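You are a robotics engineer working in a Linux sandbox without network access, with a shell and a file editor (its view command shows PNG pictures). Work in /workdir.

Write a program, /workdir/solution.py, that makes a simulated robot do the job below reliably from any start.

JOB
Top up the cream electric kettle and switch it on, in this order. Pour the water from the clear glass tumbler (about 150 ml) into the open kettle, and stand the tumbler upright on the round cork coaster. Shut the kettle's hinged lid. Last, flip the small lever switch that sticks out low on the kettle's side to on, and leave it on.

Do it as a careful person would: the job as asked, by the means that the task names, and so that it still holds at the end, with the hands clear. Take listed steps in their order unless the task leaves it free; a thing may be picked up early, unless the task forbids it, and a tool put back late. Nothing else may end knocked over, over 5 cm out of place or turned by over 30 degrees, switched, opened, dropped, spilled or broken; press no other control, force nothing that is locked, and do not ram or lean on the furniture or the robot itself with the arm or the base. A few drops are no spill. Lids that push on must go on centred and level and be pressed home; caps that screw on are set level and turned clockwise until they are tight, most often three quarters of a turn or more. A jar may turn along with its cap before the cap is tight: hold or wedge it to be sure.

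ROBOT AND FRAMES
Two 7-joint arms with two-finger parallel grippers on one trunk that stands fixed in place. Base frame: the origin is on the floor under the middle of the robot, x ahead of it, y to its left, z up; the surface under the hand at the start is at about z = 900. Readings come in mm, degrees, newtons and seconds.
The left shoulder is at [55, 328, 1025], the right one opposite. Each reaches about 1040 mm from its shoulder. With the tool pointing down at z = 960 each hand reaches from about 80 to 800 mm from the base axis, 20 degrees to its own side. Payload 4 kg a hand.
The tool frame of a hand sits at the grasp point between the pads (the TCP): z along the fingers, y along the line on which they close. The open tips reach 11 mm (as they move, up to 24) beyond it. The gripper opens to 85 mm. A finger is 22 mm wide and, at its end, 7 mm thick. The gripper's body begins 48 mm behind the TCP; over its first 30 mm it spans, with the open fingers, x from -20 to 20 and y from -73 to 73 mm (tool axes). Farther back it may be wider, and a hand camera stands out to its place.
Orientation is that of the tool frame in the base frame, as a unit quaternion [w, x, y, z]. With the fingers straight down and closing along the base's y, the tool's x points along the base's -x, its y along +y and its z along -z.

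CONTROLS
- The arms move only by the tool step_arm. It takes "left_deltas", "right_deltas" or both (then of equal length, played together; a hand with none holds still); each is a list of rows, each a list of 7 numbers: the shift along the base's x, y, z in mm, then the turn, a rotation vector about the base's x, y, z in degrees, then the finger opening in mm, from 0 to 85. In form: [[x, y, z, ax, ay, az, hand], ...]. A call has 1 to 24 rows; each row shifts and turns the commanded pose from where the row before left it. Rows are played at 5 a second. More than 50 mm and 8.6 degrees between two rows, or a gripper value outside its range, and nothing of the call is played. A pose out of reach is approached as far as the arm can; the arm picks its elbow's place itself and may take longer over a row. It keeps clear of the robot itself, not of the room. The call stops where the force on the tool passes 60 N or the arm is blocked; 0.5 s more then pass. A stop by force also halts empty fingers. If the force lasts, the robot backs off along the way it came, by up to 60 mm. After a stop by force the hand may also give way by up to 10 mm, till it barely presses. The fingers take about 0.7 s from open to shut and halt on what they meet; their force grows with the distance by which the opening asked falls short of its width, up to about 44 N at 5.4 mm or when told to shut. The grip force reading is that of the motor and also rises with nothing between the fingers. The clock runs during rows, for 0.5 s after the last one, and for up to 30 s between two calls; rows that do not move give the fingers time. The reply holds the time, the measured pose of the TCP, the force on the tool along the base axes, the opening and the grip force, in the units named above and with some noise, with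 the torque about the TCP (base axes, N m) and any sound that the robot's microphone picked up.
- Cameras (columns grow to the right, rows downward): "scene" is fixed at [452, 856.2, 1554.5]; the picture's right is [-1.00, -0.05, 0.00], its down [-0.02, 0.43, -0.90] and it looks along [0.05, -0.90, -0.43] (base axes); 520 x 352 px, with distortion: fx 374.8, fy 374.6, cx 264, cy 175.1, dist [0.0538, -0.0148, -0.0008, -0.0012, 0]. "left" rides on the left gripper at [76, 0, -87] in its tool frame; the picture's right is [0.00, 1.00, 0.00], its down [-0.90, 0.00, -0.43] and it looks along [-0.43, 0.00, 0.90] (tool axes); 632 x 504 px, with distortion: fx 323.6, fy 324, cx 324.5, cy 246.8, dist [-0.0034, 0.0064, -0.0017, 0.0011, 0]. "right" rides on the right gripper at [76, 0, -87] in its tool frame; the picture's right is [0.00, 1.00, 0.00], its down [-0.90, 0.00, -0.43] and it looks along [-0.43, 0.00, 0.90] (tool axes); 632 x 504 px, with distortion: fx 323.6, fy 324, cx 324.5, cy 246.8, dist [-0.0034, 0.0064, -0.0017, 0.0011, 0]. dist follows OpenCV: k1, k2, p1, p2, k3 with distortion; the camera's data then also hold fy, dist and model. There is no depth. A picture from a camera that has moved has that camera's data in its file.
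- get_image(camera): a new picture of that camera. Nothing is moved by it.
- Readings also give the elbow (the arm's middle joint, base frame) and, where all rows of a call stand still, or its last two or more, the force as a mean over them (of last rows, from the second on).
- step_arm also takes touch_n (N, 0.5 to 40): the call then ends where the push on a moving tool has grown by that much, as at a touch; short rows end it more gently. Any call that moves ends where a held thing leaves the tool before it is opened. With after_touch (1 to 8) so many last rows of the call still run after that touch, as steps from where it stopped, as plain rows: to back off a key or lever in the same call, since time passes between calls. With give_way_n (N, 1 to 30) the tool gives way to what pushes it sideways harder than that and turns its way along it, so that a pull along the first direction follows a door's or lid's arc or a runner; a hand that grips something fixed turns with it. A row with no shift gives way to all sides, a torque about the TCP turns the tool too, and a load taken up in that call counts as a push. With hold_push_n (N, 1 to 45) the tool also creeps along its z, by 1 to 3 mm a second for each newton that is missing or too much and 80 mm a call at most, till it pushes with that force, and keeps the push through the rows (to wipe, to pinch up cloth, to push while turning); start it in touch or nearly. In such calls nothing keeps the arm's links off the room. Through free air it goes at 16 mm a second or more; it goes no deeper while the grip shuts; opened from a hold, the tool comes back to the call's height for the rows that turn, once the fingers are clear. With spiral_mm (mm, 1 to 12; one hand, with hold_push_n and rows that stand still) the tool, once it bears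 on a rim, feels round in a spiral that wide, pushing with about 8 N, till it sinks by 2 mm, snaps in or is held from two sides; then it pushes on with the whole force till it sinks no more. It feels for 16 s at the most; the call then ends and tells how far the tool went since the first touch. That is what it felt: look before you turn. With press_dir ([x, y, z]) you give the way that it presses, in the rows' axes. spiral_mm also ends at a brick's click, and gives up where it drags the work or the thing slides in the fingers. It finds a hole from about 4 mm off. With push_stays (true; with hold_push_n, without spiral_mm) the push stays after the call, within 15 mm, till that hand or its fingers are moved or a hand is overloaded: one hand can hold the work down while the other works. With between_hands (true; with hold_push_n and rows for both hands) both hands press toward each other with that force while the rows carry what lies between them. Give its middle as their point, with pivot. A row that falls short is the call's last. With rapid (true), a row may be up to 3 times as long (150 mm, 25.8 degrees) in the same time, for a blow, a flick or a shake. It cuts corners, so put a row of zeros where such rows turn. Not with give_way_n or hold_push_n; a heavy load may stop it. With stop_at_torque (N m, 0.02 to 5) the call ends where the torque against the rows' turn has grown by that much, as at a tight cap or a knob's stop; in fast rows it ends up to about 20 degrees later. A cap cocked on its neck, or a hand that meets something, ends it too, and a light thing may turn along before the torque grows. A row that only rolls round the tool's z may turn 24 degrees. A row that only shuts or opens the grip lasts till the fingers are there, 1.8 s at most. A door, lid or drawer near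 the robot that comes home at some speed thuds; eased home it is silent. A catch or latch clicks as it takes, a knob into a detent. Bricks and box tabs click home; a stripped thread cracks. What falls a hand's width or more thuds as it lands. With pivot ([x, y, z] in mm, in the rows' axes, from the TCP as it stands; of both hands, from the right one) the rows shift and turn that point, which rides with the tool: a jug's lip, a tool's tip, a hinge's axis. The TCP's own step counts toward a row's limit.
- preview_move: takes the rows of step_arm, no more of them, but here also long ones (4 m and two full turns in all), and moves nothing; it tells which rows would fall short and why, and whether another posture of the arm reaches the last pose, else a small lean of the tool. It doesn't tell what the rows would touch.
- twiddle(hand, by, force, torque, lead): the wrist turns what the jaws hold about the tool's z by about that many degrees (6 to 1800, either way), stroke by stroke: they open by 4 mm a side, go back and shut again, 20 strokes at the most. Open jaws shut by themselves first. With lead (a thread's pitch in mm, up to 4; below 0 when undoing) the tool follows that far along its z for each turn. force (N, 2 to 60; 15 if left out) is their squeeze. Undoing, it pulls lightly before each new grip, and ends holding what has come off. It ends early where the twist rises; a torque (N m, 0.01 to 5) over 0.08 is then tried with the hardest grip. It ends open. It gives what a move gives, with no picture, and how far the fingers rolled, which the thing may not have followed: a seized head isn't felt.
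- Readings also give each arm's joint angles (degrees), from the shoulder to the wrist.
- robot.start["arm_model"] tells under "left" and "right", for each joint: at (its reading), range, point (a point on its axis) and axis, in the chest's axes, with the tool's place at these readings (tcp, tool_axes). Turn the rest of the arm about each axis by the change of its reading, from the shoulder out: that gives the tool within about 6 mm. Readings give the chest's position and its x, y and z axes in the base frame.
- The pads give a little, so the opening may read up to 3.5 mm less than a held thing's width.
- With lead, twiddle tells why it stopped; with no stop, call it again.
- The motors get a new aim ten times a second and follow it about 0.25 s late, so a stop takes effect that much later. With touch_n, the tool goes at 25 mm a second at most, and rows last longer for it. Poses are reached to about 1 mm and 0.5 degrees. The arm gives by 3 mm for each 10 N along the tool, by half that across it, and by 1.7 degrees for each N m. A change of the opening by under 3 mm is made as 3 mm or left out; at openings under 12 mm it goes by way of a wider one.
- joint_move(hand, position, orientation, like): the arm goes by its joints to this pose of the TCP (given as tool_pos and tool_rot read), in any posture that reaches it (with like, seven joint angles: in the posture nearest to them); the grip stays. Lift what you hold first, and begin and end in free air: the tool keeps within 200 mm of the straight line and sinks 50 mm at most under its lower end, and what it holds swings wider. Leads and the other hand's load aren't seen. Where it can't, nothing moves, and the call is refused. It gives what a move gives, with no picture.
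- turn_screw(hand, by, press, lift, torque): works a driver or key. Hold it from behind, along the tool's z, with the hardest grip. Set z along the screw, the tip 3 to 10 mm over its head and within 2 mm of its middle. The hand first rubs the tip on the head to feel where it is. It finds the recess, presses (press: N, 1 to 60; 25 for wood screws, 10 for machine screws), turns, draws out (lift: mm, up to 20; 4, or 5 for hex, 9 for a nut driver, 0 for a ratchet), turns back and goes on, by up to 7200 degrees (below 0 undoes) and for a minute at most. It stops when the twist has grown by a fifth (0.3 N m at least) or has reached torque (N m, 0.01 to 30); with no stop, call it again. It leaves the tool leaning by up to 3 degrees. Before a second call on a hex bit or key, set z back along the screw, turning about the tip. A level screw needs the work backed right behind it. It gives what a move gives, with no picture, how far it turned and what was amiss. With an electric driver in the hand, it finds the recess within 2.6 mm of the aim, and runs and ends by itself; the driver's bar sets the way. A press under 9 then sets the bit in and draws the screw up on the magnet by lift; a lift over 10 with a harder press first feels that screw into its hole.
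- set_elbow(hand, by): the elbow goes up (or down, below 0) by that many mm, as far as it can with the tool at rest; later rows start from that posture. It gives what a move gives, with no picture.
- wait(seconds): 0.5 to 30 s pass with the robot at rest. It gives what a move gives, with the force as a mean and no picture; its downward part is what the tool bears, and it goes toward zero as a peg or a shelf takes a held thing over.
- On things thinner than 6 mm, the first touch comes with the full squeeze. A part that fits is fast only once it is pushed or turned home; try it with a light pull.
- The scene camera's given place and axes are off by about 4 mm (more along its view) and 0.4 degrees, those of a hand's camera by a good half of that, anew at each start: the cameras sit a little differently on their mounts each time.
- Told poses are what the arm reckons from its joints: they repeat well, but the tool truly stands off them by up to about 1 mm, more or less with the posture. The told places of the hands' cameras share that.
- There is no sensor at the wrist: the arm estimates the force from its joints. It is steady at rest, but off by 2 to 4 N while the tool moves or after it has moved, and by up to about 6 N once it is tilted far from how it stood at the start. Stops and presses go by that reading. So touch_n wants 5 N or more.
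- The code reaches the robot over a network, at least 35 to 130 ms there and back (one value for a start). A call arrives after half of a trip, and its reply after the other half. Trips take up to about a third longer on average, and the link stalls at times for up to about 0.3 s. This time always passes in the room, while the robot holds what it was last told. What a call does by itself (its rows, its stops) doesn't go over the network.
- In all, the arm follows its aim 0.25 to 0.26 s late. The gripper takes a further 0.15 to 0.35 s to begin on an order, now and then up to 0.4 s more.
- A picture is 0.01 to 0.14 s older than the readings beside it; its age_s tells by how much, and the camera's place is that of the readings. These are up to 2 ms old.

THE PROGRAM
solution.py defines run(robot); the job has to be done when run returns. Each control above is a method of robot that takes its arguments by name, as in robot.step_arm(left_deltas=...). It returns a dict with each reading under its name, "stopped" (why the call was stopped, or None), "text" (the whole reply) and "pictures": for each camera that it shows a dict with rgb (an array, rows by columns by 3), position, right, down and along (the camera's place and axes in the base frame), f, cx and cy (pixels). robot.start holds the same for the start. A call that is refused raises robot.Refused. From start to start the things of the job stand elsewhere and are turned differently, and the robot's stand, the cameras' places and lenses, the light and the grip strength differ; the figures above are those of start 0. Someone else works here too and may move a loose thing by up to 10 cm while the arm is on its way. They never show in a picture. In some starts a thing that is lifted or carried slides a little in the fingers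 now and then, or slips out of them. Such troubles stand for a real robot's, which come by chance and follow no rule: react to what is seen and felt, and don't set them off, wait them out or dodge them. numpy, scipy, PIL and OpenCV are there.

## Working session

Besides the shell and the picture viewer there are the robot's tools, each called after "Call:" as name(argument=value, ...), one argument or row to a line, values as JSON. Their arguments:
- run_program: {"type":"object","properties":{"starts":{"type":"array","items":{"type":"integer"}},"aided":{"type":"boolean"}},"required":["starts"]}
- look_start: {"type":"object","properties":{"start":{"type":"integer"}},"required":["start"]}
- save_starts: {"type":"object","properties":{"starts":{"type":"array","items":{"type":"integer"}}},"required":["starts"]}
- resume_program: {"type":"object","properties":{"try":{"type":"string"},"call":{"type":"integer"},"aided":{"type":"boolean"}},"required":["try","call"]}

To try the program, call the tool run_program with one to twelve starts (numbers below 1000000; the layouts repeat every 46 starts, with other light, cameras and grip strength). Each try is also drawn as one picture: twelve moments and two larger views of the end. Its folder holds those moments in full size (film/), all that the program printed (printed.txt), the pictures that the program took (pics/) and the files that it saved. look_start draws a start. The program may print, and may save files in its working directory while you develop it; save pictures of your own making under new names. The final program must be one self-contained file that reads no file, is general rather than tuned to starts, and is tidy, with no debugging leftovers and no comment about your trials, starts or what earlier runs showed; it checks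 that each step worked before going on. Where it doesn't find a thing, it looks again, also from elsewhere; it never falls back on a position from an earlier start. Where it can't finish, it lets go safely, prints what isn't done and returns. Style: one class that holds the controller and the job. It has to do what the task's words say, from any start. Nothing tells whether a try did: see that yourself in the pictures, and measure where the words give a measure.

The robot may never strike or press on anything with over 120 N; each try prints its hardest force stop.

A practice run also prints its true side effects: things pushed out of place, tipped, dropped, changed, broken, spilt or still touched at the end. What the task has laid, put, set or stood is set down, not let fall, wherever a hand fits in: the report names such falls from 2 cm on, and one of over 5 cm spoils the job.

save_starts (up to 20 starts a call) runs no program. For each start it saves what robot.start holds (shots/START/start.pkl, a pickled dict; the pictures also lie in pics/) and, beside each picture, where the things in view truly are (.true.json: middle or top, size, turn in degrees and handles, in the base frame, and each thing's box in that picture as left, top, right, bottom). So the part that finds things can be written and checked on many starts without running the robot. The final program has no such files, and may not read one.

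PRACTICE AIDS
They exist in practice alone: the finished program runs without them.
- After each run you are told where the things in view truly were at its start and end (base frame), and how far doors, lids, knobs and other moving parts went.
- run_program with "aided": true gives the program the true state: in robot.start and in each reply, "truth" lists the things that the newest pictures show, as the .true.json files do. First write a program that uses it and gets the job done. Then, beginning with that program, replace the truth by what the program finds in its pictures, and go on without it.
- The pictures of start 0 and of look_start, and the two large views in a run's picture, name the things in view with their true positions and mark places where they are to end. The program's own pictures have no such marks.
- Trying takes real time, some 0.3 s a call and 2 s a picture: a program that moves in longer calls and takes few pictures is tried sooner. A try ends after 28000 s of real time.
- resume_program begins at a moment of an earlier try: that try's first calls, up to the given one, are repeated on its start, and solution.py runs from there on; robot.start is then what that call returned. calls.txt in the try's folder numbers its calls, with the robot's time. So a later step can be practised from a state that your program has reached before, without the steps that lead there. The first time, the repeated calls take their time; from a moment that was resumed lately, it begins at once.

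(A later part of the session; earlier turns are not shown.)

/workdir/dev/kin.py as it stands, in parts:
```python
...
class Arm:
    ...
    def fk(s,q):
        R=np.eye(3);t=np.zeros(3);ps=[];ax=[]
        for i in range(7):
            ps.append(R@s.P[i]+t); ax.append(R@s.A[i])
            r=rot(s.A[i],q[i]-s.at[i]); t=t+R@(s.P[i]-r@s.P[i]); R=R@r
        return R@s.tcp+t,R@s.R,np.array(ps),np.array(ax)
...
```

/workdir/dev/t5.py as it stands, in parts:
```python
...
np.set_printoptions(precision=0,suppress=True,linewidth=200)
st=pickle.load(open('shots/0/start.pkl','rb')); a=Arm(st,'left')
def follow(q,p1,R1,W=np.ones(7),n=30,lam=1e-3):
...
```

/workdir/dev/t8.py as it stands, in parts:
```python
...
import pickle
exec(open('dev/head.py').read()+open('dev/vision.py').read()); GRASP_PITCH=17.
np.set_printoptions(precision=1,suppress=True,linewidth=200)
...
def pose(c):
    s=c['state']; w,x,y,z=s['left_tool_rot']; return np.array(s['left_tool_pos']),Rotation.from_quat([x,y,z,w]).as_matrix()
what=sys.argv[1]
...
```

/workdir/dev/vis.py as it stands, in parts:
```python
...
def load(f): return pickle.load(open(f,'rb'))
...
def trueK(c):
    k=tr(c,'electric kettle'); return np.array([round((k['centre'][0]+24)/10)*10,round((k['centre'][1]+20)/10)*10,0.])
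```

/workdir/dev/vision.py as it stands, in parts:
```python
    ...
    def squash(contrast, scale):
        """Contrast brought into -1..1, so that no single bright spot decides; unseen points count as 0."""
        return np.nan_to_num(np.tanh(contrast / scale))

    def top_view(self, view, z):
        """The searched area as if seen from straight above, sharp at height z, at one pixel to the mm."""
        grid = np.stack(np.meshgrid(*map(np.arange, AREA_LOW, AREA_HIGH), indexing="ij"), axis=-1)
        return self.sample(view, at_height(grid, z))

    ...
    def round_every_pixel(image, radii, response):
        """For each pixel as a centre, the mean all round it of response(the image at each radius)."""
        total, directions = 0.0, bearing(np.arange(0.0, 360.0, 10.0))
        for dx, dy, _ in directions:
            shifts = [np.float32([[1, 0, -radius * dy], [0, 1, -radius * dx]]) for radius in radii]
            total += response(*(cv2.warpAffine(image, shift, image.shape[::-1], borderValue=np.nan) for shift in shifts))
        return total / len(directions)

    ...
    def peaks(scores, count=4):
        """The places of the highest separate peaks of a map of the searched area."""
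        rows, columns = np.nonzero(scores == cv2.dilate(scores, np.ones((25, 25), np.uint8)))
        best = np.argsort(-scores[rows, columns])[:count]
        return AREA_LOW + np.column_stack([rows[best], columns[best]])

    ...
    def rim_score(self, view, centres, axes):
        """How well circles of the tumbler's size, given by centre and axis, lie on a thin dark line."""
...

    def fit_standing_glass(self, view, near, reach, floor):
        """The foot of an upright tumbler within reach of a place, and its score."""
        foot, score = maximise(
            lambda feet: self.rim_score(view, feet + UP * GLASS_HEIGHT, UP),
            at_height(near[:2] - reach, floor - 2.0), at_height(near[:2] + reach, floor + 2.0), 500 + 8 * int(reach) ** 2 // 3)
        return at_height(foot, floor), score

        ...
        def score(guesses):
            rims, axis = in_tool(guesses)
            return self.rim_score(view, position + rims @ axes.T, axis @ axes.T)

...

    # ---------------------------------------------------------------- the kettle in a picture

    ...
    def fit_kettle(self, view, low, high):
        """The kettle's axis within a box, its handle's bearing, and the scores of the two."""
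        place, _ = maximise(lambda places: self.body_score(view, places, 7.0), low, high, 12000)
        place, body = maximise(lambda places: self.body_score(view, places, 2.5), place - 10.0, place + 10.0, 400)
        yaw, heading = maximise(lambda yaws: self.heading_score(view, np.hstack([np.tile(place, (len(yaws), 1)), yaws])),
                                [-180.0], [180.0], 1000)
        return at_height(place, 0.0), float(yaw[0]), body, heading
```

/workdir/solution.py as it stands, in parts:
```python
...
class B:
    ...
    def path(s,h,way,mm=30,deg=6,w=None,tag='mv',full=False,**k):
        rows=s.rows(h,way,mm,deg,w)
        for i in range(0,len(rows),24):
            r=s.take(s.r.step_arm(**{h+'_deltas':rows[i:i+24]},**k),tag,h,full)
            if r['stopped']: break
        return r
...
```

```bash
cd /workdir; cat > dev/main.py <<'E'
"""Top up the kettle from the tumbler, stand the tumbler on its coaster, shut the lid and switch on.

The left arm does the work, guided by its hand camera; the right arm is parked where its camera watches the
kettle. Things are found by fitting their outlines to the pictures. Units are mm, degrees and newtons.
"""
import cv2
import numpy as np
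from scipy.optimize import differential_evolution, least_squares
from scipy.spatial.transform import Rotation

UP = np.array([0.0, 0.0, 1.0])
TABLE = 900.0
AREA_LOW, AREA_HIGH = np.array([160.0, -540.0]), np.array([760.0, 540.0])  # searched for tumbler and coaster
KETTLE_AREA_LOW, KETTLE_AREA_HIGH = np.array([450.0, -500.0]), np.array([1000.0, 500.0])

GLASS_HEIGHT, GLASS_RADIUS, GLASS_FOOT_RADIUS = 92.0, 39.0, 34.0
COASTER_TOP, COASTER_RADIUS = TABLE + 6.0, 50.0

# The kettle. Angles run anticlockwise from the side that has the handle and the hinge.
MOUTH_Z, MOUTH_RADIUS, BODY_FOOT_Z, BODY_TAPER = TABLE + 212.0, 60.0, TABLE + 30.0, 0.099
HINGE_RADIUS, HINGE_Z = 62.0, TABLE + 215.0
GAUGE_ANGLES, GAUGE_Z = (-113.0, -93.0), (TABLE + 47.0, TABLE + 158.0)
HANDLE_RADIUS, HANDLE_Z, HANDLE_HALF_WIDTH = 124.0, (TABLE + 80.0, TABLE + 175.0), 11.0
LEVER_ANGLE, PADDLE_RADIUS, PADDLE_Z = -60.0, 116.0, TABLE + 42.0
LAMP_RADIUS, LAMP_Z = 107.0, TABLE + 32.0

# The hand. It takes the tumbler from the side, so that a roll of the wrist pours.
OPEN, SHUT = 85.0, 0.0
FINGERTIP = np.array([-11.0, 0.0, 22.0])  # the lower corner of the shut fingers, in the tool frame
GRASP_PITCH, GRASP_HEIGHT, CARRY_Z = 17.0, 44.0, TABLE + 180.0
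APPROACH = ((130.0, 136.0), (72.0, 50.0), (40.0, 12.0), (0.0, 0.0))  # stages: how far back, how far up
LEFT_POSTURE, RIGHT_POSTURE = (0.0, 10.0, 15.0, 80.0, 130.0, -80.0, -100.0), (0.0, -10.0, 0.0, 75.0, 0.0, 70.0, 0.0)

# Places to look from: position, heading and pitch of the hand.
TABLE_LOOKOUTS = (((380.0, 230.0, 1270.0), -80.0, 56.0), ((410.0, -40.0, 1270.0), -85.0, 48.0),
                  ((500.0, -100.0, 1250.0), -100.0, 45.0), ((480.0, 130.0, 1230.0), -95.0, 52.0),
                  ((420.0, 430.0, 1250.0), -75.0, 52.0))
KETTLE_LOOKOUTS = (((560.0, 30.0, 1290.0), -50.0, 40.0), ((620.0, 110.0, 1270.0), -60.0, 36.0),
                   ((500.0, 200.0, 1290.0), -25.0, 36.0))
RIGHT_LOOKOUT = ((420.0, -325.0, 1380.0), 0.0, 45.0)


def unit(vectors):
    return vectors / np.linalg.norm(vectors, axis=-1, keepdims=True)


def bearing(degrees):
    """Level unit vectors at the given angles from the base's x."""
    angle = np.radians(degrees)
    return np.stack([np.cos(angle), np.sin(angle), np.zeros_like(angle)], axis=-1)


def bearing_of(vectors):
    return np.degrees(np.arctan2(vectors[..., 1], vectors[..., 0]))


def at_height(points, z):
    return np.asarray(points, float) @ np.eye(np.shape(points)[-1], 3) * [1, 1, 0] + UP * z


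def apart(first, second):
    """The level distance between places."""
    return np.linalg.norm(first[..., :2] - second[..., :2], axis=-1)


def turn(axis, degrees):
    return Rotation.from_rotvec(unit(np.asarray(axis, float)) * degrees, degrees=True).as_matrix()


def turn_between(start, end):
    return Rotation.from_matrix(end @ start.T).as_rotvec(degrees=True)


def pointing(heading, pitch):
    """Tool axes with the fingers along a heading, pitched down, closing level, the camera on top."""
    along = bearing(heading) * np.cos(np.radians(pitch)) - UP * np.sin(np.radians(pitch))
    across = bearing(heading - 90.0)
    return np.column_stack([np.cross(across, along), across, along])


def maximise(score, low, high, count):
    """The best point in a box and its score: a broad sweep, whose best points are then bred on."""
    points = np.random.default_rng(0).uniform(low, high, (count, len(low)))
    best = differential_evolution(lambda columns: -score(columns.T), list(zip(low, high)), seed=0, maxiter=30, tol=1e-3,
                                  init=points[np.argsort(-score(points))[:40]], vectorized=True, updating="deferred",
                                  polish=False)
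    return best.x, -float(best.fun)


class KettleJob:
    def __init__(self, robot):
        self.robot = robot
        self.readings = dict(robot.start)
        self.arm = {key: np.array(value, float) for key, value in robot.start["arm_model"]["left"].items()}
        self.chest = np.array(robot.start["chest position"], float)
        self.opening = OPEN
        self.table_views = []
        self.glass = self.coaster = self.kettle = self.handle = self.kettle_from_right = None
        self.grip = self.grip_offset = None  # while the tumbler is held: see fit_held_glass

    #MOTION
    #VISION
    #JOB


def run(robot):
    KettleJob(robot).run()
E
cat > dev/motion.py <<'E'
    # ---------------------------------------------------------------- moving the arms

    def pose(self):
        w, x, y, z = self.readings["left_tool_rot"]
        return np.array(self.readings["left_tool_pos"], float), Rotation.from_quat([x, y, z, w]).as_matrix()

    def note(self, reply):
        """Keep the readings of a call; tell whether it ran to its end."""
        self.readings.update(reply)
        return not reply["stopped"]

    def is_at(self, position, axes):
        now, axes_now = self.pose()
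        return np.linalg.norm(position - now) < 6.0 and np.linalg.norm(turn_between(axes_now, axes)) < 3.0

    @staticmethod
    def legs(start, end, mm, degrees):
        """The straight way between two poses cut into equal legs: their number, shift and turn."""
        shift, spin = end[0] - start[0], turn_between(start[1], end[1])
        count = int(max(1, np.ceil(np.linalg.norm(shift) / mm), np.ceil(np.linalg.norm(spin) / degrees)))
        return count, shift / count, spin / count

    def play(self, poses, mm, **options):
        """Go straight from pose to pose at so many mm a row; tell whether nothing stopped the hand."""
        rows = []
        for start, end in zip([self.pose(), *poses], poses):
            count, shift, spin = self.legs(start, end, mm, 8.0)
            rows += [[*shift.tolist(), *spin.tolist(), self.opening]] * count
        return all(self.note(self.robot.step_arm(left_deltas=rows[first:first + 24], **options))
                   for first in range(0, len(rows), 24))

    def move(self, poses, mm=20.0, **options):
        """Like play, for ways that should be free."""
        self.play(poses, mm, **options)
        if not self.is_at(*poses[-1]):
            raise RuntimeError(f"the hand didn't get to {np.round(poses[-1][0])}: {self.readings['stopped'] or 'out of reach'}")

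    def set_fingers(self, opening):
        self.opening = opening
        self.note(self.robot.step_arm(left_deltas=[[0.0] * 6 + [opening]]))

    def feel_down(self, lowest, touch):
        """Sink till something bears the hand twice at the same height; tell whether that came above the lowest z."""
        position, axes = self.pose()
        for _ in range(5):
            before = self.pose()[0][2]
            if self.play([(at_height(position, lowest), axes)], 2.0, touch_n=touch):
                return False
            if before - self.pose()[0][2] < 1.5:
                return True
        return False

    def forward(self, joints):
        """The left tool's pose at the given joint angles."""
        position, axes = self.arm["tcp"], self.arm["tool_axes"].T
        changes = Rotation.from_rotvec(self.arm["axis"] * (joints - self.arm["at"])[:, None], degrees=True).as_matrix()
        for point, change in zip(self.arm["point"][::-1], changes[::-1]):
            position, axes = point + change @ (position - point), change @ axes
        return self.chest + position, axes

    def posture(self, position, axes):
        """Joint angles for a pose, with the elbow high and the wrist neither straight nor bent to its limit."""
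        def misfit(joints):
            reached, reached_axes = self.forward(joints)
            comfort = [joints[2] - LEFT_POSTURE[2], joints[5] - np.clip(joints[5], -95.0, -35.0)]
            return np.concatenate([reached - position, 5.0 * turn_between(axes, reached_axes), 0.05 * np.array(comfort)])

        low, high = self.arm["range"].T + [[8.0], [-8.0]]
        high[5] = -2.0
        seeds = np.clip([self.readings["left_joint angles"], LEFT_POSTURE], low + 1.0, high - 1.0)
        return min((least_squares(misfit, seed, bounds=(low, high), max_nfev=60) for seed in seeds), key=lambda fit: fit.cost).x

    def swing(self, hand, position, axes, like):
        """One move by the joints; tell whether it was made."""
        x, y, z, w = Rotation.from_matrix(axes).as_quat().tolist()
        try:
            return self.note(self.robot.joint_move(hand=hand, position=np.asarray(position, float).tolist(),
                                                   orientation=[w, x, y, z], like=[float(angle) for angle in like]))
        except self.robot.Refused:
            return False

    def travel(self, position, axes):
        """Go through free air in short moves by the joints, which keep the tool level and the elbow in its place."""
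        position = np.asarray(position, float)
        start, start_axes = self.pose()
        count, shift, spin = self.legs((start, start_axes), (position, axes), 160.0, 25.0)
        for leg in range(1, count + 1):
            pose = start + leg * shift, Rotation.from_rotvec(leg * spin, degrees=True).as_matrix() @ start_axes
            if not self.swing("left", *pose, self.posture(*pose)) and self.readings["stopped"]:
                raise RuntimeError(f"the hand was stopped on its way: {self.readings['stopped']}")
            if not self.is_at(*pose):
                self.move([pose])

    def unfold(self):
        """Bring both arms from wherever they start into their working postures."""
        position, heading, pitch = RIGHT_LOOKOUT
        if not self.swing("right", position, pointing(heading, pitch), RIGHT_POSTURE):
            raise RuntimeError("the right arm can't be parked")
        for position, heading, pitch in TABLE_LOOKOUTS:
            pose = np.array(position), pointing(heading, pitch)
            if self.swing("left", *pose, self.posture(*pose)):
                return
        raise RuntimeError("the left arm can't get into its working posture")

    def easy_heading(self, place):
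        """The heading in which the hand lies best at a place: the nearer the shoulder, the more to the right."""
        reach = at_height(place - self.chest - self.arm["point"][1], 0.0)
        return float(bearing_of(reach) - np.interp(np.linalg.norm(reach), [200.0, 400.0, 600.0, 750.0], [80.0, 53.0, 30.0, 16.0]))

E
cat > dev/build.py <<'E'
import sys
s=open('dev/main.py').read()
s=s.replace('    #MOTION\n',open('dev/motion.py').read()).replace('    #VISION\n',open('dev/vision.py').read()+'\n').replace('    #JOB\n',open('dev/job.py').read())
open('dev/final.py','w').write(s)
if len(sys.argv)>1 and sys.argv[1]=='final': open('solution.py','w').write(s)
elif len(sys.argv)>1: open('solution.py','w').write(s+''.join(open(f'dev/{a}.py').read() for a in sys.argv[1:]))
E
touch dev/job.py; python3 dev/build.py
cat > dev/t10.py <<'E'
import sys,pickle,time,types; sys.path.insert(0,'dev')
exec(open('dev/final.py').read())
from kin import Arm
np.set_printoptions(precision=0,suppress=True,linewidth=220)
st=pickle.load(open('shots/0/start.pkl','rb')); a=Arm(st,'left')
def follow(q,p1,R1,n=12,lam=1e-3):
    q=np.array(q,float); p0,R0=a.fk(q)[:2]; rv=Rotation.from_matrix(R1@R0.T).as_rotvec()
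    for t in np.linspace(0,1,n+1)[1:]:
        p=p0+(np.array(p1)-p0)*t; R=Rotation.from_rotvec(rv*t).as_matrix()@R0
        for it in range(4):
            x,Rx,ps,ax=a.fk(q); e=np.r_[(p-x)/300,Rotation.from_matrix(R@Rx.T).as_rotvec()]
            J=np.vstack([np.cross(ax,x-ps).T/300,ax.T])
            q=np.clip(q+np.degrees((J.T@np.linalg.solve(J@J.T+lam*np.eye(6),e))),a.rng[:,0],a.rng[:,1])
    return q
class Sim(KettleJob):
    def __init__(s):
        super().__init__(types.SimpleNamespace(start=st)); s.set(np.array(LEFT_POSTURE)); s.reset()
    def reset(s): s.m=dict(tilt=0,dev=0,elz=1e4,ely=1e4,b0=200,b1=0,q5=0,q7=0,q4=0,err=0,jump=0)
    def set(s,q):
        s.q=q; p,R,ps,_=a.fk(q); x,y,z,w=Rotation.from_matrix(R).as_quat(); s.readings.update({'left_tool_pos':p,'left_tool_rot':[w,x,y,z],'left_joint angles':q,'stopped':None})
        if hasattr(s,'m'):
            m=s.m; m['elz']=min(m['elz'],ps[3][2]); m['ely']=min(m['ely'],np.hypot(*ps[3][:2])); m['b0']=min(m['b0'],-q[5]); m['b1']=max(m['b1'],-q[5]); m['q5']=max(m['q5'],abs(q[4])); m['q7']=max(m['q7'],abs(q[6])); m['q4']=max(m['q4'],q[3])
    def swing(s,h,p,R,like):
        p0,R0=s.pose(); m=s.m; m['jump']=max(m['jump'],np.abs(like-s.q).max())
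        for t in (.3,.5,.7):
            x,Rx=a.fk(s.q+(like-s.q)*t)[:2]; Rl=Rotation.from_rotvec(turn_between(R0,R)*t,degrees=True).as_matrix()@R0
            m['dev']=max(m['dev'],np.linalg.norm(x-p0-(p-p0)*t)); m['tilt']=max(m['tilt'],np.linalg.norm(turn_between(Rl,Rx)[:2]))
        s.set(like); m['err']=max(m['err'],np.linalg.norm(s.pose()[0]-p)); return True
    def move(s,poses,mm=0,**k):
        for p,R in poses: s.set(follow(s.q,p,R)); s.m['err']=max(s.m['err'],np.linalg.norm(s.pose()[0]-p))
    def rep(s,tag):
        print(tag,' '.join(f'{k} {v:.0f}' for k,v in s.m.items()),s.q); s.reset()
if __name__=='__main__':
  J=Sim()
  for p,h,pi in TABLE_LOOKOUTS+KETTLE_LOOKOUTS: J.travel(p,pointing(h,pi)); J.rep(p)
  K=np.array([820,-170,0.]); hub=(K+320*bearing(144.)+UP*1130,pointing(-55,17))
  for x,y,dh in [(274,-370,0),(548,-370,0),(274,-100,0),(274,115,0),(548,115,0),(548,-70,0),(548,-70,55),(620,-70,55),(281,315,0),(454,315,0),(250,415,0),(400,-450,0),(500,100,40)]:
    g=np.array([x,y,944.]); h0=J.easy_heading(g); h=h0+dh; R=pointing(h,17); d=bearing(h)
    p,hh,pi=KETTLE_LOOKOUTS[0]; J.travel(p,pointing(hh,pi)); J.reset()
    J.travel(g-130*bearing(h0)+136*UP,pointing(h0,17)); J.travel(g-130*d+136*UP,R); J.rep(f'{x},{y} h{h:.0f} to   ')
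    J.move([(g-b*d+u*UP,R) for b,u in APPROACH]); J.move([(g+136*UP,R)]); J.travel(g+136*UP,pointing(h0,17)); J.travel(*hub); J.rep('               carry')
E
time python3 dev/t10.py
```

```text
(380.0, 230.0, 1270.0) tilt 0 dev 2 elz 1444 ely 340 b0 92 b1 104 q5 145 q7 98 q4 78 err 0 jump 12 [   2.   -1.   15.   76.  145. -104.  -96.]
(410.0, -40.0, 1270.0) tilt 0 dev 8 elz 1441 ely 317 b0 80 b1 91 q5 143 q7 119 q4 77 err 0 jump 21 [  38.    8.   15.   71.  141.  -80. -119.]
(500.0, -100.0, 1250.0) tilt 0 dev 10 elz 1382 ely 339 b0 95 b1 95 q5 127 q7 108 q4 43 err 0 jump 29 [  30.   32.   15.   43.  127.  -95. -108.]
(480.0, 130.0, 1230.0) tilt 0 dev 5 elz 1413 ely 348 b0 97 b1 102 q5 137 q7 99 q4 64 err 0 jump 14 [  10.   17.   14.   64.  137. -102.  -90.]
(420.0, 430.0, 1250.0) tilt 3 dev 20 elz 1419 ely 381 b0 108 b1 109 q5 157 q7 88 q4 70 err 0 jump 62 [ -71.   21.  -49.   62.  157. -109.  -88.]
(560.0, 30.0, 1290.0) tilt 4 dev 27 elz 1442 ely 325 b0 58 b1 99 q5 148 q7 140 q4 79 err 0 jump 63 [  31.    7.   15.   74.  148.  -58. -140.]
(620.0, 110.0, 1270.0) tilt 2 dev 7 elz 1427 ely 362 b0 72 b1 72 q5 126 q7 110 q4 69 err 0 jump 30 [  10.   17.   15.   69.  126.  -72. -110.]
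(500.0, 200.0, 1290.0) tilt 2 dev 6 elz 1433 ely 341 b0 45 b1 55 q5 167 q7 161 q4 97 err 0 jump 35 [  22.  -14.   11.   97.  167.  -45. -161.]
274,-370 h-90 to    tilt 1 dev 13 elz 1416 ely 236 b0 37 b1 51 q5 127 q7 115 q4 121 err 0 jump 43 [ 63.  21.  15. 121.  57. -51. -37.]
               carry tilt 0 dev 4 elz 1308 ely 174 b0 39 b1 58 q5 69 q7 48 q4 121 err 0 jump 14 [ 24.  15.  15. 118.  69. -49. -48.]
548,-370 h-71 to    tilt 1 dev 12 elz 1379 ely 262 b0 32 b1 42 q5 129 q7 120 q4 100 err 0 jump 41 [ 51.  32.  15. 100.  56. -42. -46.]
               carry tilt 0 dev 6 elz 1253 ely 250 b0 29 b1 49 q5 69 q7 65 q4 118 err 0 jump 21 [ 24.  15.  15. 118.  69. -49. -48.]
274,-100 h-107 to    tilt 2 dev 12 elz 1419 ely 336 b0 61 b1 89 q5 120 q7 99 q4 123 err 0 jump 41 [ 15.  20.  15. 123. 109. -89. -35.]
               carry tilt 0 dev 3 elz 1343 ely 303 b0 49 b1 89 q5 109 q7 48 q4 129 err 0 jump 13 [ 24.  15.  15. 118.  69. -49. -48.]
274,115 h-110 to    tilt 5 dev 21 elz 1400 ely 342 b0 73 b1 109 q5 137 q7 92 q4 110 err 0 jump 48 [ -20.   27.   11.  110.  137. -109.  -25.]
               carry tilt 1 dev 6 elz 1345 ely 333 b0 49 b1 109 q5 137 q7 48 q4 131 err 0 jump 23 [ 24.  15.  15. 118.  69. -49. -48.]
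548,115 h-61 to    tilt 4 dev 24 elz 1423 ely 341 b0 55 b1 81 q5 110 q7 84 q4 126 err 0 jump 56 [-17.  19.  15. 126.  99. -81. -37.]
               carry tilt 1 dev 7 elz 1341 ely 333 b0 49 b1 81 q5 99 q7 48 q4 129 err 0 jump 20 [ 24.  15.  15. 118.  69. -49. -48.]
548,-70 h-66 to    tilt 3 dev 22 elz 1425 ely 334 b0 46 b1 66 q5 109 q7 89 q4 127 err 0 jump 51 [ 14.  18.  15. 127.  78. -66. -38.]
               carry tilt 0 dev 3 elz 1331 ely 327 b0 49 b1 68 q5 78 q7 48 q4 127 err 0 jump 11 [ 24.  15.  15. 118.  69. -49. -48.]
548,-70 h-11 to    tilt 26 dev 209 elz 865 ely 84 b0 35 b1 105 q5 109 q7 167 q4 137 err 4 jump 128 [ -97. -112.   -7.  124.   73. -105. -167.]
               carry tilt 82 dev 763 elz 775 ely 67 b0 35 b1 105 q5 73 q7 175 q4 124 err 5 jump 176 [ 24.  15.  15. 118.  69. -49. -48.]
620,-70 h-2 to    tilt 3 dev 25 elz 1397 ely 166 b0 39 b1 57 q5 109 q7 92 q4 133 err 0 jump 65 [ 82.  28.  15. 110. -90. -57.  46.]
               carry tilt 3 dev 18 elz 1299 ely 152 b0 32 b1 57 q5 90 q7 50 q4 118 err 0 jump 59 [ 24.  15.  15. 118.  69. -49. -48.]
281,315 h-80 to    tilt 3 dev 18 elz 1388 ely 335 b0 63 b1 109 q5 150 q7 103 q4 115 err 0 jump 36 [ -81.   30.  -15.  105.  150. -109.  -29.]
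               carry tilt 1 dev 11 elz 1337 ely 333 b0 49 b1 109 q5 150 q7 48 q4 131 err 0 jump 34 [ 24.  15.  15. 118.  69. -49. -48.]
454,315 h-55 to    tilt 4 dev 22 elz 1411 ely 342 b0 57 b1 100 q5 123 q7 99 q4 120 err 0 jump 41 [ -56.   23.   13.  117.  123. -100.  -31.]
               carry tilt 1 dev 13 elz 1345 ely 333 b0 49 b1 100 q5 123 q7 48 q4 131 err 0 jump 30 [ 24.  15.  15. 118.  69. -49. -48.]
250,415 h-54 to    tilt 3 dev 18 elz 1384 ely 300 b0 54 b1 109 q5 153 q7 116 q4 123 err 0 jump 38 [-112.   32.  -20.  104.  153. -109.  -31.]
               carry tilt 1 dev 14 elz 1332 ely 333 b0 49 b1 109 q5 153 q7 48 q4 137 err 2 jump 93 [ 24.  15.  15. 118.  69. -49. -48.]
400,-450 h-82 to    tilt 1 dev 12 elz 1380 ely 217 b0 32 b1 42 q5 129 q7 120 q4 102 err 0 jump 42 [ 62.  32.  15. 101.  56. -42. -46.]
               carry tilt 0 dev 5 elz 1254 ely 191 b0 30 b1 49 q5 69 q7 64 q4 118 err 0 jump 19 [ 24.  15.  15. 118.  69. -49. -48.]
500,100 h-29 to    tilt 14 dev 41 elz 1338 ely 84 b0 44 b1 87 q5 111 q7 88 q4 145 err 98 jump 97 [-72. -38. -37. 145.  75. -77. -58.]
               carry tilt 12 dev 124 elz 1231 ely 87 b0 49 b1 105 q5 89 q7 58 q4 145 err 125 jump 85 [ 24.  15.  15. 118.  69. -49. -48.]
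real	0m11.737s
user	0m11.274s
sys	0m0.137s
```

```bash
cd /workdir; python3 - <<'E'
s=open('dev/main.py').read()
s=s.replace("APPROACH = ((130.0, 136.0), (72.0, 50.0), (40.0, 12.0), (0.0, 0.0))","APPROACH = ((72.0, 136.0), (72.0, 50.0), (40.0, 12.0), (0.0, 0.0))")
s=s.replace("HINGE_RADIUS, HINGE_Z = 62.0, TABLE + 215.0","HINGE_RADIUS, HINGE_Z, LID_TOP = 62.0, TABLE + 215.0, TABLE + 221.0")
s=s.replace("GRASP_PITCH, GRASP_HEIGHT,","HAND_OUTLINE = ((-20.0, 0.0, 48.0, 80.0, 110.0, 220.0, 260.0), (48.0, 52.0, 73.0, 73.0, 50.0, 40.0, 0.0))  # back, half width\nGRASP_PITCH, GRASP_HEIGHT,")
open('dev/main.py','w').write(s)
s=open('dev/motion.py').read()
s=s.replace("""        high[5] = -2.0
""","""        low[1:3], high[1:3], high[5] = -50.0, 75.0, -2.0
""")
i=s.index('    def easy_heading')
s=s[:i]
open('dev/motion.py','w').write(s)
v=open('dev/vision.py').read()
a=v.index('    @staticmethod\n    def prepared'); b=v.index('    @staticmethod\n    def sideways')
v=v[:a]+'''    def look(self, camera="left"):
        """A new picture with its smoothed log colours, in which differences don't depend on the exposure."""
        picture = self.robot.get_image(camera=camera)["pictures"][camera]
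        smooth = cv2.GaussianBlur(picture["rgb"].astype(np.float32), (0, 0), 0.7)
        return dict(picture, log=np.log(smooth + 10.0))

    @staticmethod
    def project(view, points):
        """The columns and rows at which points of the base frame show."""
        axes = np.array([view["right"], view["down"], view["along"]], np.float32)
        local = (points - view["position"]).astype(np.float32) @ axes.T
        depth = np.maximum(local[..., 2], 1.0)
        x, y = np.clip(local[..., 0] / depth, -1.5, 1.5), np.clip(local[..., 1] / depth, -1.5, 1.5)
        k1, k2, p1, p2, k3 = (float(k) for k in view.get("dist", np.zeros(5)))
        r2 = x * x + y * y
        gain = 1 + r2 * (k1 + r2 * (k2 + r2 * k3))
        u = float(view["f"]) * (x * gain + 2 * p1 * x * y + p2 * (r2 + 2 * x * x)) + float(view["cx"])
        v = float(view.get("fy", view["f"])) * (y * gain + p1 * (r2 + 2 * y * y) + 2 * p2 * x * y) + float(view["cy"])
        return u, v

    def sample(self, view, points):
        """The log colours at which points show; NaN where they are out of the picture or hidden."""
        u, v = (pixels.reshape(-1, points.shape[-2]) for pixels in self.project(view, points))
        return cv2.remap(view["log"], u, v, cv2.INTER_LINEAR, borderValue=(np.nan,) * 3).reshape(points.shape)

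    def hiding(self, view, *bodies):
        """The picture without what is seen at or through convex bodies, each given by points."""
        hidden = np.zeros(view["log"].shape[:2], np.uint8)
        for points in bodies:
            pixels = np.column_stack(self.project(view, points)).round().astype(np.int32)
            cv2.fillConvexPoly(hidden, cv2.convexHull(pixels), 1)
        return dict(view, log=np.where(hidden[..., None], np.float32(np.nan), view["log"]))

'''+v[b:]
open('dev/vision.py','w').write(v)
E
cat > dev/t11.py <<'E'
import sys,glob,json,time,types; sys.path.insert(0,'dev')
from vis import load,tr,trueK,proj
exec(open('dev/final.py').read())
np.set_printoptions(precision=2,suppress=True,linewidth=200)
st=load('shots/0/start.pkl'); J=KettleJob(types.SimpleNamespace(start=st))
def V(c):
    J.robot=types.SimpleNamespace(get_image=lambda camera:{'pictures':{camera:c}}); return J.look()
def pose(c):
    s=c['state']; w,x,y,z=s['left_tool_rot']; return np.array(s['left_tool_pos']),Rotation.from_quat([x,y,z,w]).as_matrix()
E
python3 dev/build.py; cat > dev/t12.py <<'E'
exec(open('dev/t11.py').read())
import os
rows=[]
for s in range(36):
    st=load(f'shots/{s}/start.pkl')
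    for cam in ('left',):
        c=st['pictures'][cam]; v=V(c); f=glob.glob(f'shots/{s}/pics/*{cam}.true.json')[0]; T=json.load(open(f))
        T=T if isinstance(T,list) else T.get('things',T)
        g=np.median(v['log'][470:500,[*range(120,190),*range(450,520)]],axis=(0,1))
        out=f'{s} grip {g[0]-g[2]:.2f} {g[1]-g[2]:.2f} L{g[1]:.1f} '
        for t in T:
            if t['name'] in('coaster','teacup','dip dish') and 'centre' in t:
                p=np.array(t['centre'],float); p[2]=t['foot_top_z'][1]
                face=p+np.arange(8,36,3.)[:,None,None]*bearing(np.arange(0,360,7.5)); col=J.sample(v,face)
                if np.isnan(col).mean()>.2: continue
                m=np.nanmedian(col,axis=(0,1)); sp=np.nanmedian(np.abs(col-J.sample(v,face+[3,2,0]))[...,2])
                if m[1]>4.3: out+=f"| {t['name'][:3]} w{m[0]-m[2]:.2f} rg{m[0]-m[1]:.2f} L{m[1]:.1f} sp{sp:.3f}"
        print(out)
E
python3 dev/t12.py
```

```text
0 grip 0.08 0.07 L3.9 | coa w0.63 rg0.22 L5.3 sp0.090| tea w0.13 rg0.03 L5.3 sp0.019
1 grip 0.18 0.15 L3.9 | coa w0.57 rg0.21 L5.3 sp0.088| tea w0.11 rg0.05 L5.3 sp0.017
2 grip 0.22 0.20 L4.0 | coa w0.61 rg0.21 L5.2 sp0.084| tea w0.11 rg0.00 L4.5 sp0.015| tea w0.11 rg0.02 L5.2 sp0.014| dip w0.07 rg0.01 L5.4 sp0.009
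3 grip 0.09 0.08 L4.1 | tea w0.08 rg0.02 L5.4 sp0.014| tea w0.10 rg0.03 L5.4 sp0.016| dip w0.01 rg0.00 L5.6 sp0.006
4 grip 0.49 0.29 L4.1 | coa w0.96 rg0.43 L4.9 sp0.079| tea w0.43 rg0.21 L5.3 sp0.023| tea w0.44 rg0.22 L5.2 sp0.020| dip w0.24 rg0.05 L5.5 sp0.012
5 grip 0.28 0.17 L4.0 | coa w0.69 rg0.28 L5.3 sp0.104| tea w0.19 rg0.08 L5.3 sp0.018
6 grip 0.21 0.16 L4.0 | coa w0.66 rg0.23 L5.3 sp0.098| tea w0.19 rg0.06 L5.4 sp0.012| dip w0.06 rg0.00 L5.6 sp0.010
7 grip 0.14 0.14 L3.8 | tea w0.11 rg0.03 L5.1 sp0.015| dip w0.08 rg0.01 L5.3 sp0.011
8 grip 0.20 0.17 L4.0 | tea w0.13 rg0.04 L4.9 sp0.020| tea w0.15 rg0.05 L5.2 sp0.013| dip w0.10 rg0.02 L5.4 sp0.010
9 grip 0.57 0.32 L3.9 | coa w0.73 rg0.28 L5.0 sp0.089| tea w0.21 rg0.08 L5.0 sp0.020
10 grip 0.12 0.07 L3.7 | coa w0.64 rg0.25 L5.3 sp0.100| tea w0.14 rg0.06 L5.2 sp0.016| dip w0.11 rg0.05 L5.5 sp0.012
11 grip 0.28 0.20 L4.0 | coa w0.72 rg0.28 L5.1 sp0.092| tea w0.18 rg0.07 L5.2 sp0.012| dip w0.13 rg0.05 L5.5 sp0.009
12 grip 0.18 0.12 L3.8 | coa w0.66 rg0.25 L5.3 sp0.097| tea w0.19 rg0.08 L5.3 sp0.021| dip w0.13 rg0.05 L5.5 sp0.012
13 grip 0.11 0.09 L4.0 | coa w0.56 rg0.16 L5.4 sp0.094| tea w0.13 rg0.04 L5.5 sp0.017| dip w0.00 rg-0.00 L5.6 sp0.004
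14 grip 0.09 0.07 L3.9 | coa w0.54 rg0.19 L5.3 sp0.101| tea w0.08 rg0.02 L5.4 sp0.022| tea w0.09 rg0.03 L5.4 sp0.016| dip w0.03 rg0.00 L5.6 sp0.009
15 grip 0.07 0.04 L4.0 | coa w0.57 rg0.21 L5.3 sp0.095| tea w0.09 rg0.03 L5.4 sp0.028| tea w0.07 rg0.03 L5.2 sp0.033| dip w0.08 rg0.03 L5.5 sp0.015
16 grip 0.22 0.13 L3.8 | coa w0.68 rg0.28 L5.2 sp0.114| tea w0.24 rg0.10 L4.4 sp0.023| tea w0.20 rg0.10 L5.2 sp0.020| dip w0.14 rg0.07 L5.4 sp0.011
17 grip 0.11 0.11 L3.9 | coa w0.61 rg0.19 L5.4 sp0.108| tea w0.14 rg0.02 L5.4 sp0.014| dip w0.08 rg-0.00 L5.6 sp0.010
18 grip 0.09 0.05 L4.0 | coa w0.50 rg0.15 L5.4 sp0.073| tea w0.13 rg0.05 L5.4 sp0.016| dip w0.01 rg0.00 L5.6 sp0.005
19 grip 0.13 0.13 L4.0 | coa w0.62 rg0.23 L5.1 sp0.106| tea w0.11 rg0.01 L4.3 sp0.022| tea w0.09 rg0.01 L5.3 sp0.014| dip w0.03 rg-0.01 L5.5 sp0.012
20 grip 0.49 0.33 L4.1 | coa w0.58 rg0.19 L5.3 sp0.075| tea w0.06 rg0.00 L5.1 sp0.027
21 grip 0.10 0.08 L3.8 | coa w0.67 rg0.24 L5.2 sp0.093| tea w0.16 rg0.05 L5.2 sp0.017
22 grip 0.22 0.14 L3.8 | coa w0.66 rg0.27 L5.1 sp0.101| tea w0.16 rg0.08 L5.1 sp0.016| dip w0.12 rg0.06 L5.4 sp0.015
23 grip 0.01 0.04 L3.7 | coa w0.49 rg0.16 L5.3 sp0.093| tea w0.00 rg-0.03 L5.2 sp0.023| tea w0.01 rg-0.02 L5.2 sp0.022| dip w-0.03 rg-0.04 L5.4 sp0.011
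24 grip 0.14 0.11 L4.1 | tea w0.09 rg0.01 L5.5 sp0.012| dip w0.00 rg-0.00 L5.6 sp0.004
25 grip 0.19 0.14 L3.9 | coa w0.65 rg0.24 L5.3 sp0.100| tea w0.14 rg0.05 L5.2 sp0.014| dip w0.10 rg0.03 L5.5 sp0.012
26 grip 0.13 0.09 L4.0 | coa w0.63 rg0.24 L5.2 sp0.109| tea w0.13 rg0.05 L5.2 sp0.012| dip w0.09 rg0.03 L5.5 sp0.014
27 grip 0.12 0.08 L4.0 | coa w0.66 rg0.25 L5.3 sp0.086| tea w0.16 rg0.06 L5.4 sp0.019
28 grip 0.14 0.07 L3.8 | tea w0.15 rg0.07 L5.3 sp0.019| tea w0.17 rg0.08 L5.2 sp0.014| dip w0.11 rg0.05 L5.4 sp0.011
29 grip 0.25 0.20 L4.0 | coa w0.70 rg0.25 L5.3 sp0.097| tea w0.20 rg0.05 L5.4 sp0.017
30 grip 0.25 0.23 L4.0 | coa w0.63 rg0.23 L5.2 sp0.085| tea w0.11 rg0.03 L5.3 sp0.014
31 grip 0.23 0.23 L4.1 | tea w0.14 rg0.03 L5.4 sp0.015| dip w0.07 rg0.00 L5.6 sp0.011
32 grip 0.25 0.18 L4.0 | coa w0.72 rg0.28 L5.2 sp0.105| tea w0.28 rg0.12 L4.5 sp0.023| tea w0.19 rg0.07 L5.3 sp0.017| dip w0.17 rg0.06 L5.5 sp0.011
33 grip 0.21 0.22 L3.9 | tea w0.10 rg0.02 L5.2 sp0.032
34 grip 0.21 0.17 L4.0 | tea w0.25 rg0.08 L4.5 sp0.019| tea w0.19 rg0.06 L5.3 sp0.016| dip w0.11 rg0.02 L5.5 sp0.012
35 grip 0.12 0.09 L4.0 | tea w0.06 rg0.02 L5.4 sp0.025| tea w0.09 rg0.03 L5.4 sp0.023| dip w0.01 rg0.00 L5.6 sp0.006
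```

```bash
cd /workdir; python3 - <<'E'
v=open('dev/vision.py').read()
a=v.index('    def fit_standing_glass'); b=v.index('    # ---------------------------------------------------------------- the kettle in a picture')
v=v[:a]+'''    def fit_standing_glass(self, view, near, reach):
        """The foot of an upright tumbler within reach of a place, and its score."""
        span = np.array([reach, reach, 3.0])
        foot, score = maximise(lambda feet: self.rim_score(view, feet + UP * GLASS_HEIGHT, UP),
                               near - span, near + span, 400 + int(10 * reach ** 2))
        return at_height(foot, near[2]), score

    def glass_peaks(self, view):
        """The places in a picture that look most like a standing tumbler."""
        image = self.top_view(view, TABLE + GLASS_HEIGHT) @ np.float32([0.6, 0.4, 0.0])
        return at_height(self.peaks(self.round_every_pixel(image, GLASS_RADIUS + np.array([-3.0, 0.0, 3.0]), self.dark_line)), TABLE)

    @staticmethod
    def in_hand(grips):
        """The middle of the held tumbler's rim and its axis, in the tool frame.

        A grip is how far the rim lies above, ahead of and beside the grasp point, and how far the tumbler leans back.
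        """
        above, ahead, aside, lean = np.moveaxis(np.asarray(grips)[..., None], -2, 0)
        pitch = np.radians(GRASP_PITCH + lean)
        axis = np.cos(pitch) * [1.0, 0.0, 0.0] - np.sin(pitch) * [0.0, 0.0, 1.0]
        return above * axis + ahead * np.cross(axis, [0.0, 1.0, 0.0]) + aside * [0.0, 1.0, 0.0], axis

    def fit_held_glass(self, view, near, reach, count):
        """The grip, within reach of a given one, that fits the picture best, and its score."""
        position, axes = self.pose()

        def score(grips):
            rims, axis = self.in_hand(grips)
            return self.rim_score(view, position + rims @ axes.T, axis @ axes.T)

        return maximise(score, near - reach, near + reach, count)

    @staticmethod
    def glass_body(foot):
        """Points round an upright tumbler, with a little to spare."""
        spokes = bearing(np.arange(0.0, 360.0, 15.0))
        return np.vstack([foot + spokes * (GLASS_FOOT_RADIUS + 3.0), foot + UP * GLASS_HEIGHT + spokes * (GLASS_RADIUS + 3.0)])

    # ---------------------------------------------------------------- the coaster in a picture

    def fit_coaster(self, view, near, reach):
        """The middle of a disc of light cork of the coaster's size near a place, and its score."""
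        spokes = bearing(np.arange(0.0, 360.0, 5.0))

        def outline(middles):
            middles = at_height(middles, COASTER_TOP - 1.0)[:, None]
            inner, outer = (self.sample(view, middles + spokes * (COASTER_RADIUS + side))[..., 0] for side in (-2.5, 2.5))
            return self.squash(inner - outer, 0.6).sum(axis=1) / np.maximum(np.isfinite(inner - outer).sum(axis=1), 24)

        middle, score = maximise(outline, near[:2] - reach, near[:2] + reach, 300 + int(reach ** 2))
        middle = at_height(middle, COASTER_TOP)
        face = self.sample(view, middle + np.arange(10.0, COASTER_RADIUS - 2.0, 3.0)[:, None, None] * spokes)
        face = face[np.isfinite(face[..., 0])]
        if len(face) < 30:
            return middle, 0.0
        columns = view["log"].shape[1]
        grey = np.log(view["rgb"][-12:, 2 * columns // 5:3 * columns // 5].mean(axis=(0, 1)) + 3.0)  # the gripper's body
        red, _, blue = np.median(face, axis=0) - grey
        self.dbg = (round(score, 2), round(float(red - blue), 2), round(float(red), 2))
        return middle, score * float(np.clip((red - blue - 0.1) / 0.15, 0.0, 1.0))

    def spot_coaster(self, view):
        """The middle of the likeliest coaster anywhere in the picture, and its score."""
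        image = np.ascontiguousarray(self.top_view(view, COASTER_TOP)[..., 0])
        scores = self.round_every_pixel(image, COASTER_RADIUS + np.array([-3.0, 3.0]),
                                        lambda inner, outer: self.squash(inner - outer, 0.6))
        return max((self.fit_coaster(view, peak, 4.0) for peak in self.peaks(scores, 6)), key=lambda fit: fit[1])

'''+v[b:]
v=v.replace("[-180.0], [180.0], 1000)","[-180.0], [180.0], 1000)")
open('dev/vision.py','w').write(v)
E
python3 dev/build.py; cat > dev/t13.py <<'E'
exec(open('dev/t11.py').read())
np.set_printoptions(precision=0,suppress=True,linewidth=200)
what=sys.argv[1]
for s in (13,33,7,4,20,26):
    d=f'runs/007_start{s}/'; out=f'{s}: '; t0=time.time()
    if what=='coaster':
      for n in ('v1','v2','k','b0','j','l0','m0','n'):
        c=load(d+n+'_left.pkl'); v=V(c); T=np.array(tr(c,'coaster','top')['top']); G=np.array(tr(c,'tumbler')['centre'])
        if n in('m0','n'): p,sc=J.fit_coaster(J.hiding(v,J.glass_body(G-46*UP)),T+[5,5,0],30.)
        else: p,sc=J.spot_coaster(v); J.fit_coaster(v,p,1.)
        e=(p-T)[:2]
        out+=f'{n} {e if np.abs(e).max()<20 else "MISS"} {sc:.2f} {J.dbg}| '
    if what=='kettle':
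      for n in ('v1','v2','k','h0','h','j','s','t'):
        c=load(d+n+'_left.pkl'); v=V(c); K=trueK(c); p,y,b,h=J.fit_kettle(v,KETTLE_AREA_LOW,KETTLE_AREA_HIGH); e=(p-K)[:2]
        out+=f'{n} {e if np.abs(e).max()<20 else "MISS"} {y+140:.1f} {b:.2f} {h:.2f}| '
    if what=='held' and s!=13:
      for n in ('f0','g0','h0','h','i','p35','p79','p118','j','l0','m0','c0','k'):
        c=load(d+n+'_left.pkl'); v=V(c); J.readings.update(c['state']); p,R=pose(c); g,sc=J.fit_held_glass(v,np.array([38,0,0,0.]),np.array([34,20,3,20.]),30000); T=np.array(tr(c,'tumbler')['centre'])
        rim,ax=J.in_hand(g)
        out+=f'{n} {g}{rim-46*ax-R.T@(T-p) if sc>.3 else ""} {sc:.2f}| '
    print(out,round(time.time()-t0))
E
python3 dev/t13.py coaster; python3 dev/t13.py held
```

```text
13: v1 [ 1. -1.] 0.80 (0.8, 0.31, 1.43)| v2 [-0. -1.] 0.64 (0.64, 0.38, 1.68)| k MISS 0.23 (0.23, 0.59, 0.26)| b0 MISS 0.03 (0.39, 0.11, 0.44)| j MISS 0.00 (0.31, -0.02, 0.34)| l0 [-2. -1.] 0.82 (0.82, 0.46, 1.66)| m0 [14. -6.] 0.00 (0.07, -0.0, 0.06)| n [-3. -0.] 0.00 (0.38, 0.1, -0.47)|  4
33: v1 [0. 2.] 0.90 (0.9, 0.5, 1.58)| v2 [1. 0.] 0.85 (0.85, 0.52, 1.49)| k MISS 0.00 (0.84, 0.06, 0.74)| b0 MISS 0.25 (0.25, 0.57, 0.55)| j MISS 0.31 (0.31, 0.45, 0.39)| l0 [ 1. -3.] 0.41 (0.41, 0.42, 1.44)| m0 [0. 2.] 0.00 (0.42, 0.02, 0.27)| n [1. 0.] 0.93 (0.93, 0.52, 1.58)|  4
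7: v1 [-0. -1.] 0.87 (0.87, 0.52, 1.67)| v2 [-1. -1.] 0.62 (0.62, 0.51, 1.78)| k MISS 0.20 (0.25, 0.22, 0.73)| b0 [-1.  0.] 0.88 (0.88, 0.53, 1.86)| j MISS 0.20 (0.2, 0.32, 0.35)| l0 [-3. -8.] 0.32 (0.32, 0.42, 1.52)| m0 [-2.  4.] 0.00 (0.56, 0.01, 0.37)| n [-0.  1.] 0.92 (0.92, 0.54, 1.59)|  4
4: v1 [ 2. -2.] 0.83 (0.83, 0.38, 1.42)| v2 MISS 0.00 (0.43, -0.16, 1.51)| k MISS 0.23 (0.23, 0.55, 0.2)| b0 MISS 0.20 (0.2, 0.34, 0.54)| j MISS 0.00 (0.27, -0.08, 0.29)| l0 [1. 5.] 0.32 (0.32, 0.35, 1.59)| m0 [2. 2.] 0.00 (0.34, -0.04, 0.08)| n [2. 1.] 0.50 (0.5, 0.26, 1.4)|  4
20: v1 [-1. -3.] 0.83 (0.83, 0.48, 1.68)| v2 [-2. -1.] 0.76 (0.76, 0.49, 1.04)| k MISS 0.00 (0.94, 0.01, 1.01)| b0 MISS 0.27 (0.27, 0.43, 0.59)| j MISS 0.00 (0.27, -0.01, 0.28)| l0 [-1. -6.] 0.44 (0.44, 0.46, 1.65)| m0 [-3.  4.] 0.00 (0.42, 0.0, 0.11)| n [-2. -2.] 0.69 (0.69, 0.52, 1.72)|  4
26: v1 [-0. -6.] 0.68 (0.68, 0.48, 1.48)| v2 [ 1. -4.] 0.82 (0.82, 0.48, 1.48)| k MISS 0.00 (0.75, 0.06, 0.81)| b0 [-0. -1.] 0.83 (0.83, 0.51, 1.19)| j MISS 0.20 (0.2, 0.27, 0.24)| l0 [11. 19.] 0.35 (0.35, 0.34, 1.45)| m0 [ 4. -7.] 0.84 (0.84, 0.55, 1.03)| n MISS 0.00 (0.25, -0.15, 1.88)|  4
13:  0
33: f0 [44.  3. -1.  3.][-3. -1.  4.] 0.74| g0 [44.  3. -2.  3.][-3. -2.  4.] 0.90| h0 [44.  1. -1.  1.][-3. -1.  2.] 0.71| h [45.  1. -0.  1.][-2. -1.  2.] 0.55| i [44.  2. -1.  2.][-3. -2.  4.] 0.83| p35 [42.  4. -1.  3.][-4. -1.  5.] 0.57| p79 [45.  1. -1.  1.][-3. -1.  2.] 0.68| p118 [46.  0. -1. -1.][-3. -1.  1.] 0.96| j [44.  4. -1.  3.][-3. -2.  4.] 0.55| l0 [43.  5. -1.  5.][-3. -2.  6.] 0.56| m0 [44.  2. -1.  2.][-3. -1.  3.] 0.73| c0 [ 68. -17.  -2.  -1.] 0.21| k [ 70.  -7.  -2. -10.][ 137. -340. -412.] 0.31|  12
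7: f0 [47.  1.  2.  3.][-1.  1.  1.] 0.49| g0 [48.  0.  2.  3.][ 0.  1. -0.] 0.61| h0 [48.  0.  1.  2.][1. 0. 0.] 0.85| h [6. 4. 1. 4.][-39.   1.  19.] 0.54| i [47.  1.  1.  3.][-1.  1.  2.] 0.80| p35 [39. 10.  0. 10.][-3.  0. 12.] 0.40| p79 [42.  9. -2.  7.][-4. -3. 10.] 0.59| p118 [50.  2.  1.  2.][0. 1. 0.] 0.95| j [47.  6.  0.  6.][0. 0. 5.] 0.56| l0 [49.  5.  1.  4.][-0.  2.  2.] 0.55| m0 [49.  1.  1.  1.][-0.  0. -1.] 0.58| c0 [ 51.  11.   1. -12.] 0.20| k [57.  4.  1. 17.][ 421. -163.  -52.] 0.32|  12
4: f0 [49.  2. -1.  1.][ 2. -1.  1.] 0.72| g0 [49.  2. -1.  2.][ 2. -2.  1.] 0.67| h0 [48.  3. -1.  2.][ 2. -2.  2.] 0.83| h [48.  7. -2.  6.][ 3. -2.  6.] 0.53| i [49.  2. -2.  1.][ 3. -2.  1.] 0.69| p35 [46.  5. -1.  4.][ 1. -1.  4.] 0.46| p79 [48.  3. -1.  2.][ 2. -1.  2.] 0.58| p118 [48.  3. -1.  2.][ 2. -1.  2.] 0.92| j [51.  2. -0.  2.][4. 0. 0.] 0.56| l0 [47.  6. -2.  6.][ 2. -2.  6.] 0.54| m0 [48.  5. -3.  4.][ 2. -3.  4.] 0.56| c0 [ 69. -19.  -3. -12.][  46.   -4. -104.] 0.32| k [ 63. -18.   2.  -3.][ 262. -199. -261.] 0.33|  11
20: f0 [50. -1. -0.  2.][ 2.  1. -3.] 0.82| g0 [50. -0.  1.  2.][ 2.  1. -1.] 0.70| h0 [50. -0.  0.  3.][ 3.  1. -1.] 0.81| h [7. 3. 1. 2.][-38.   1.  16.] 0.57| i [49. -0.  0.  2.][ 1.  2. -1.] 0.76| p35 [50. -2.  1.  1.][ 1.  3. -2.] 0.55| p79 [51. -2.  2.  1.][ 4.  4. -3.] 0.59| p118 [50. -1.  0.  1.][ 4.  2. -2.] 0.92| j [49.  3.  0.  5.][2. 1. 2.] 0.54| l0 [51. -5.  2. -1.][ 3.  2. -6.] 0.51| m0 [50. -1.  0.  2.][ 2.  1. -2.] 0.56| c0 [62. -0. -3.  7.][ 40.  -4. -90.] 0.33| k [66. -2.  0.  9.][ 213. -171. -311.] 0.45|  12
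26: f0 [52. -1.  0.  1.][ 3.  1. -3.] 0.55| g0 [50.  1.  0.  3.][3. 1. 0.] 0.67| h0 [50.  1. -0.  3.][ 2.  0. -0.] 0.81| h [53. -1.  1.  2.][ 4.  2. -3.] 0.54| i [48.  1. -1.  2.][1. 1. 0.] 0.76| p35 [52. -2.  1.  1.][ 4.  3. -4.] 0.47| p79 [50. -0. -1.  2.][ 6. -0. -2.] 0.70| p118 [50. -0. -1.  1.][ 5. -1. -2.] 0.97| j [43. 11.  3.  3.][-4.  4.  9.] 0.44| l0 [57.  8. -2.  2.][ 2. -1.  0.] 0.54| m0 [58.  5. -0.  1.][ 3. -0. -2.] 0.62| c0 [ 41.  17.   0. -17.] 0.20| k [57.  5. -0. 20.][ 352. -273. -131.] 0.30|  12
```

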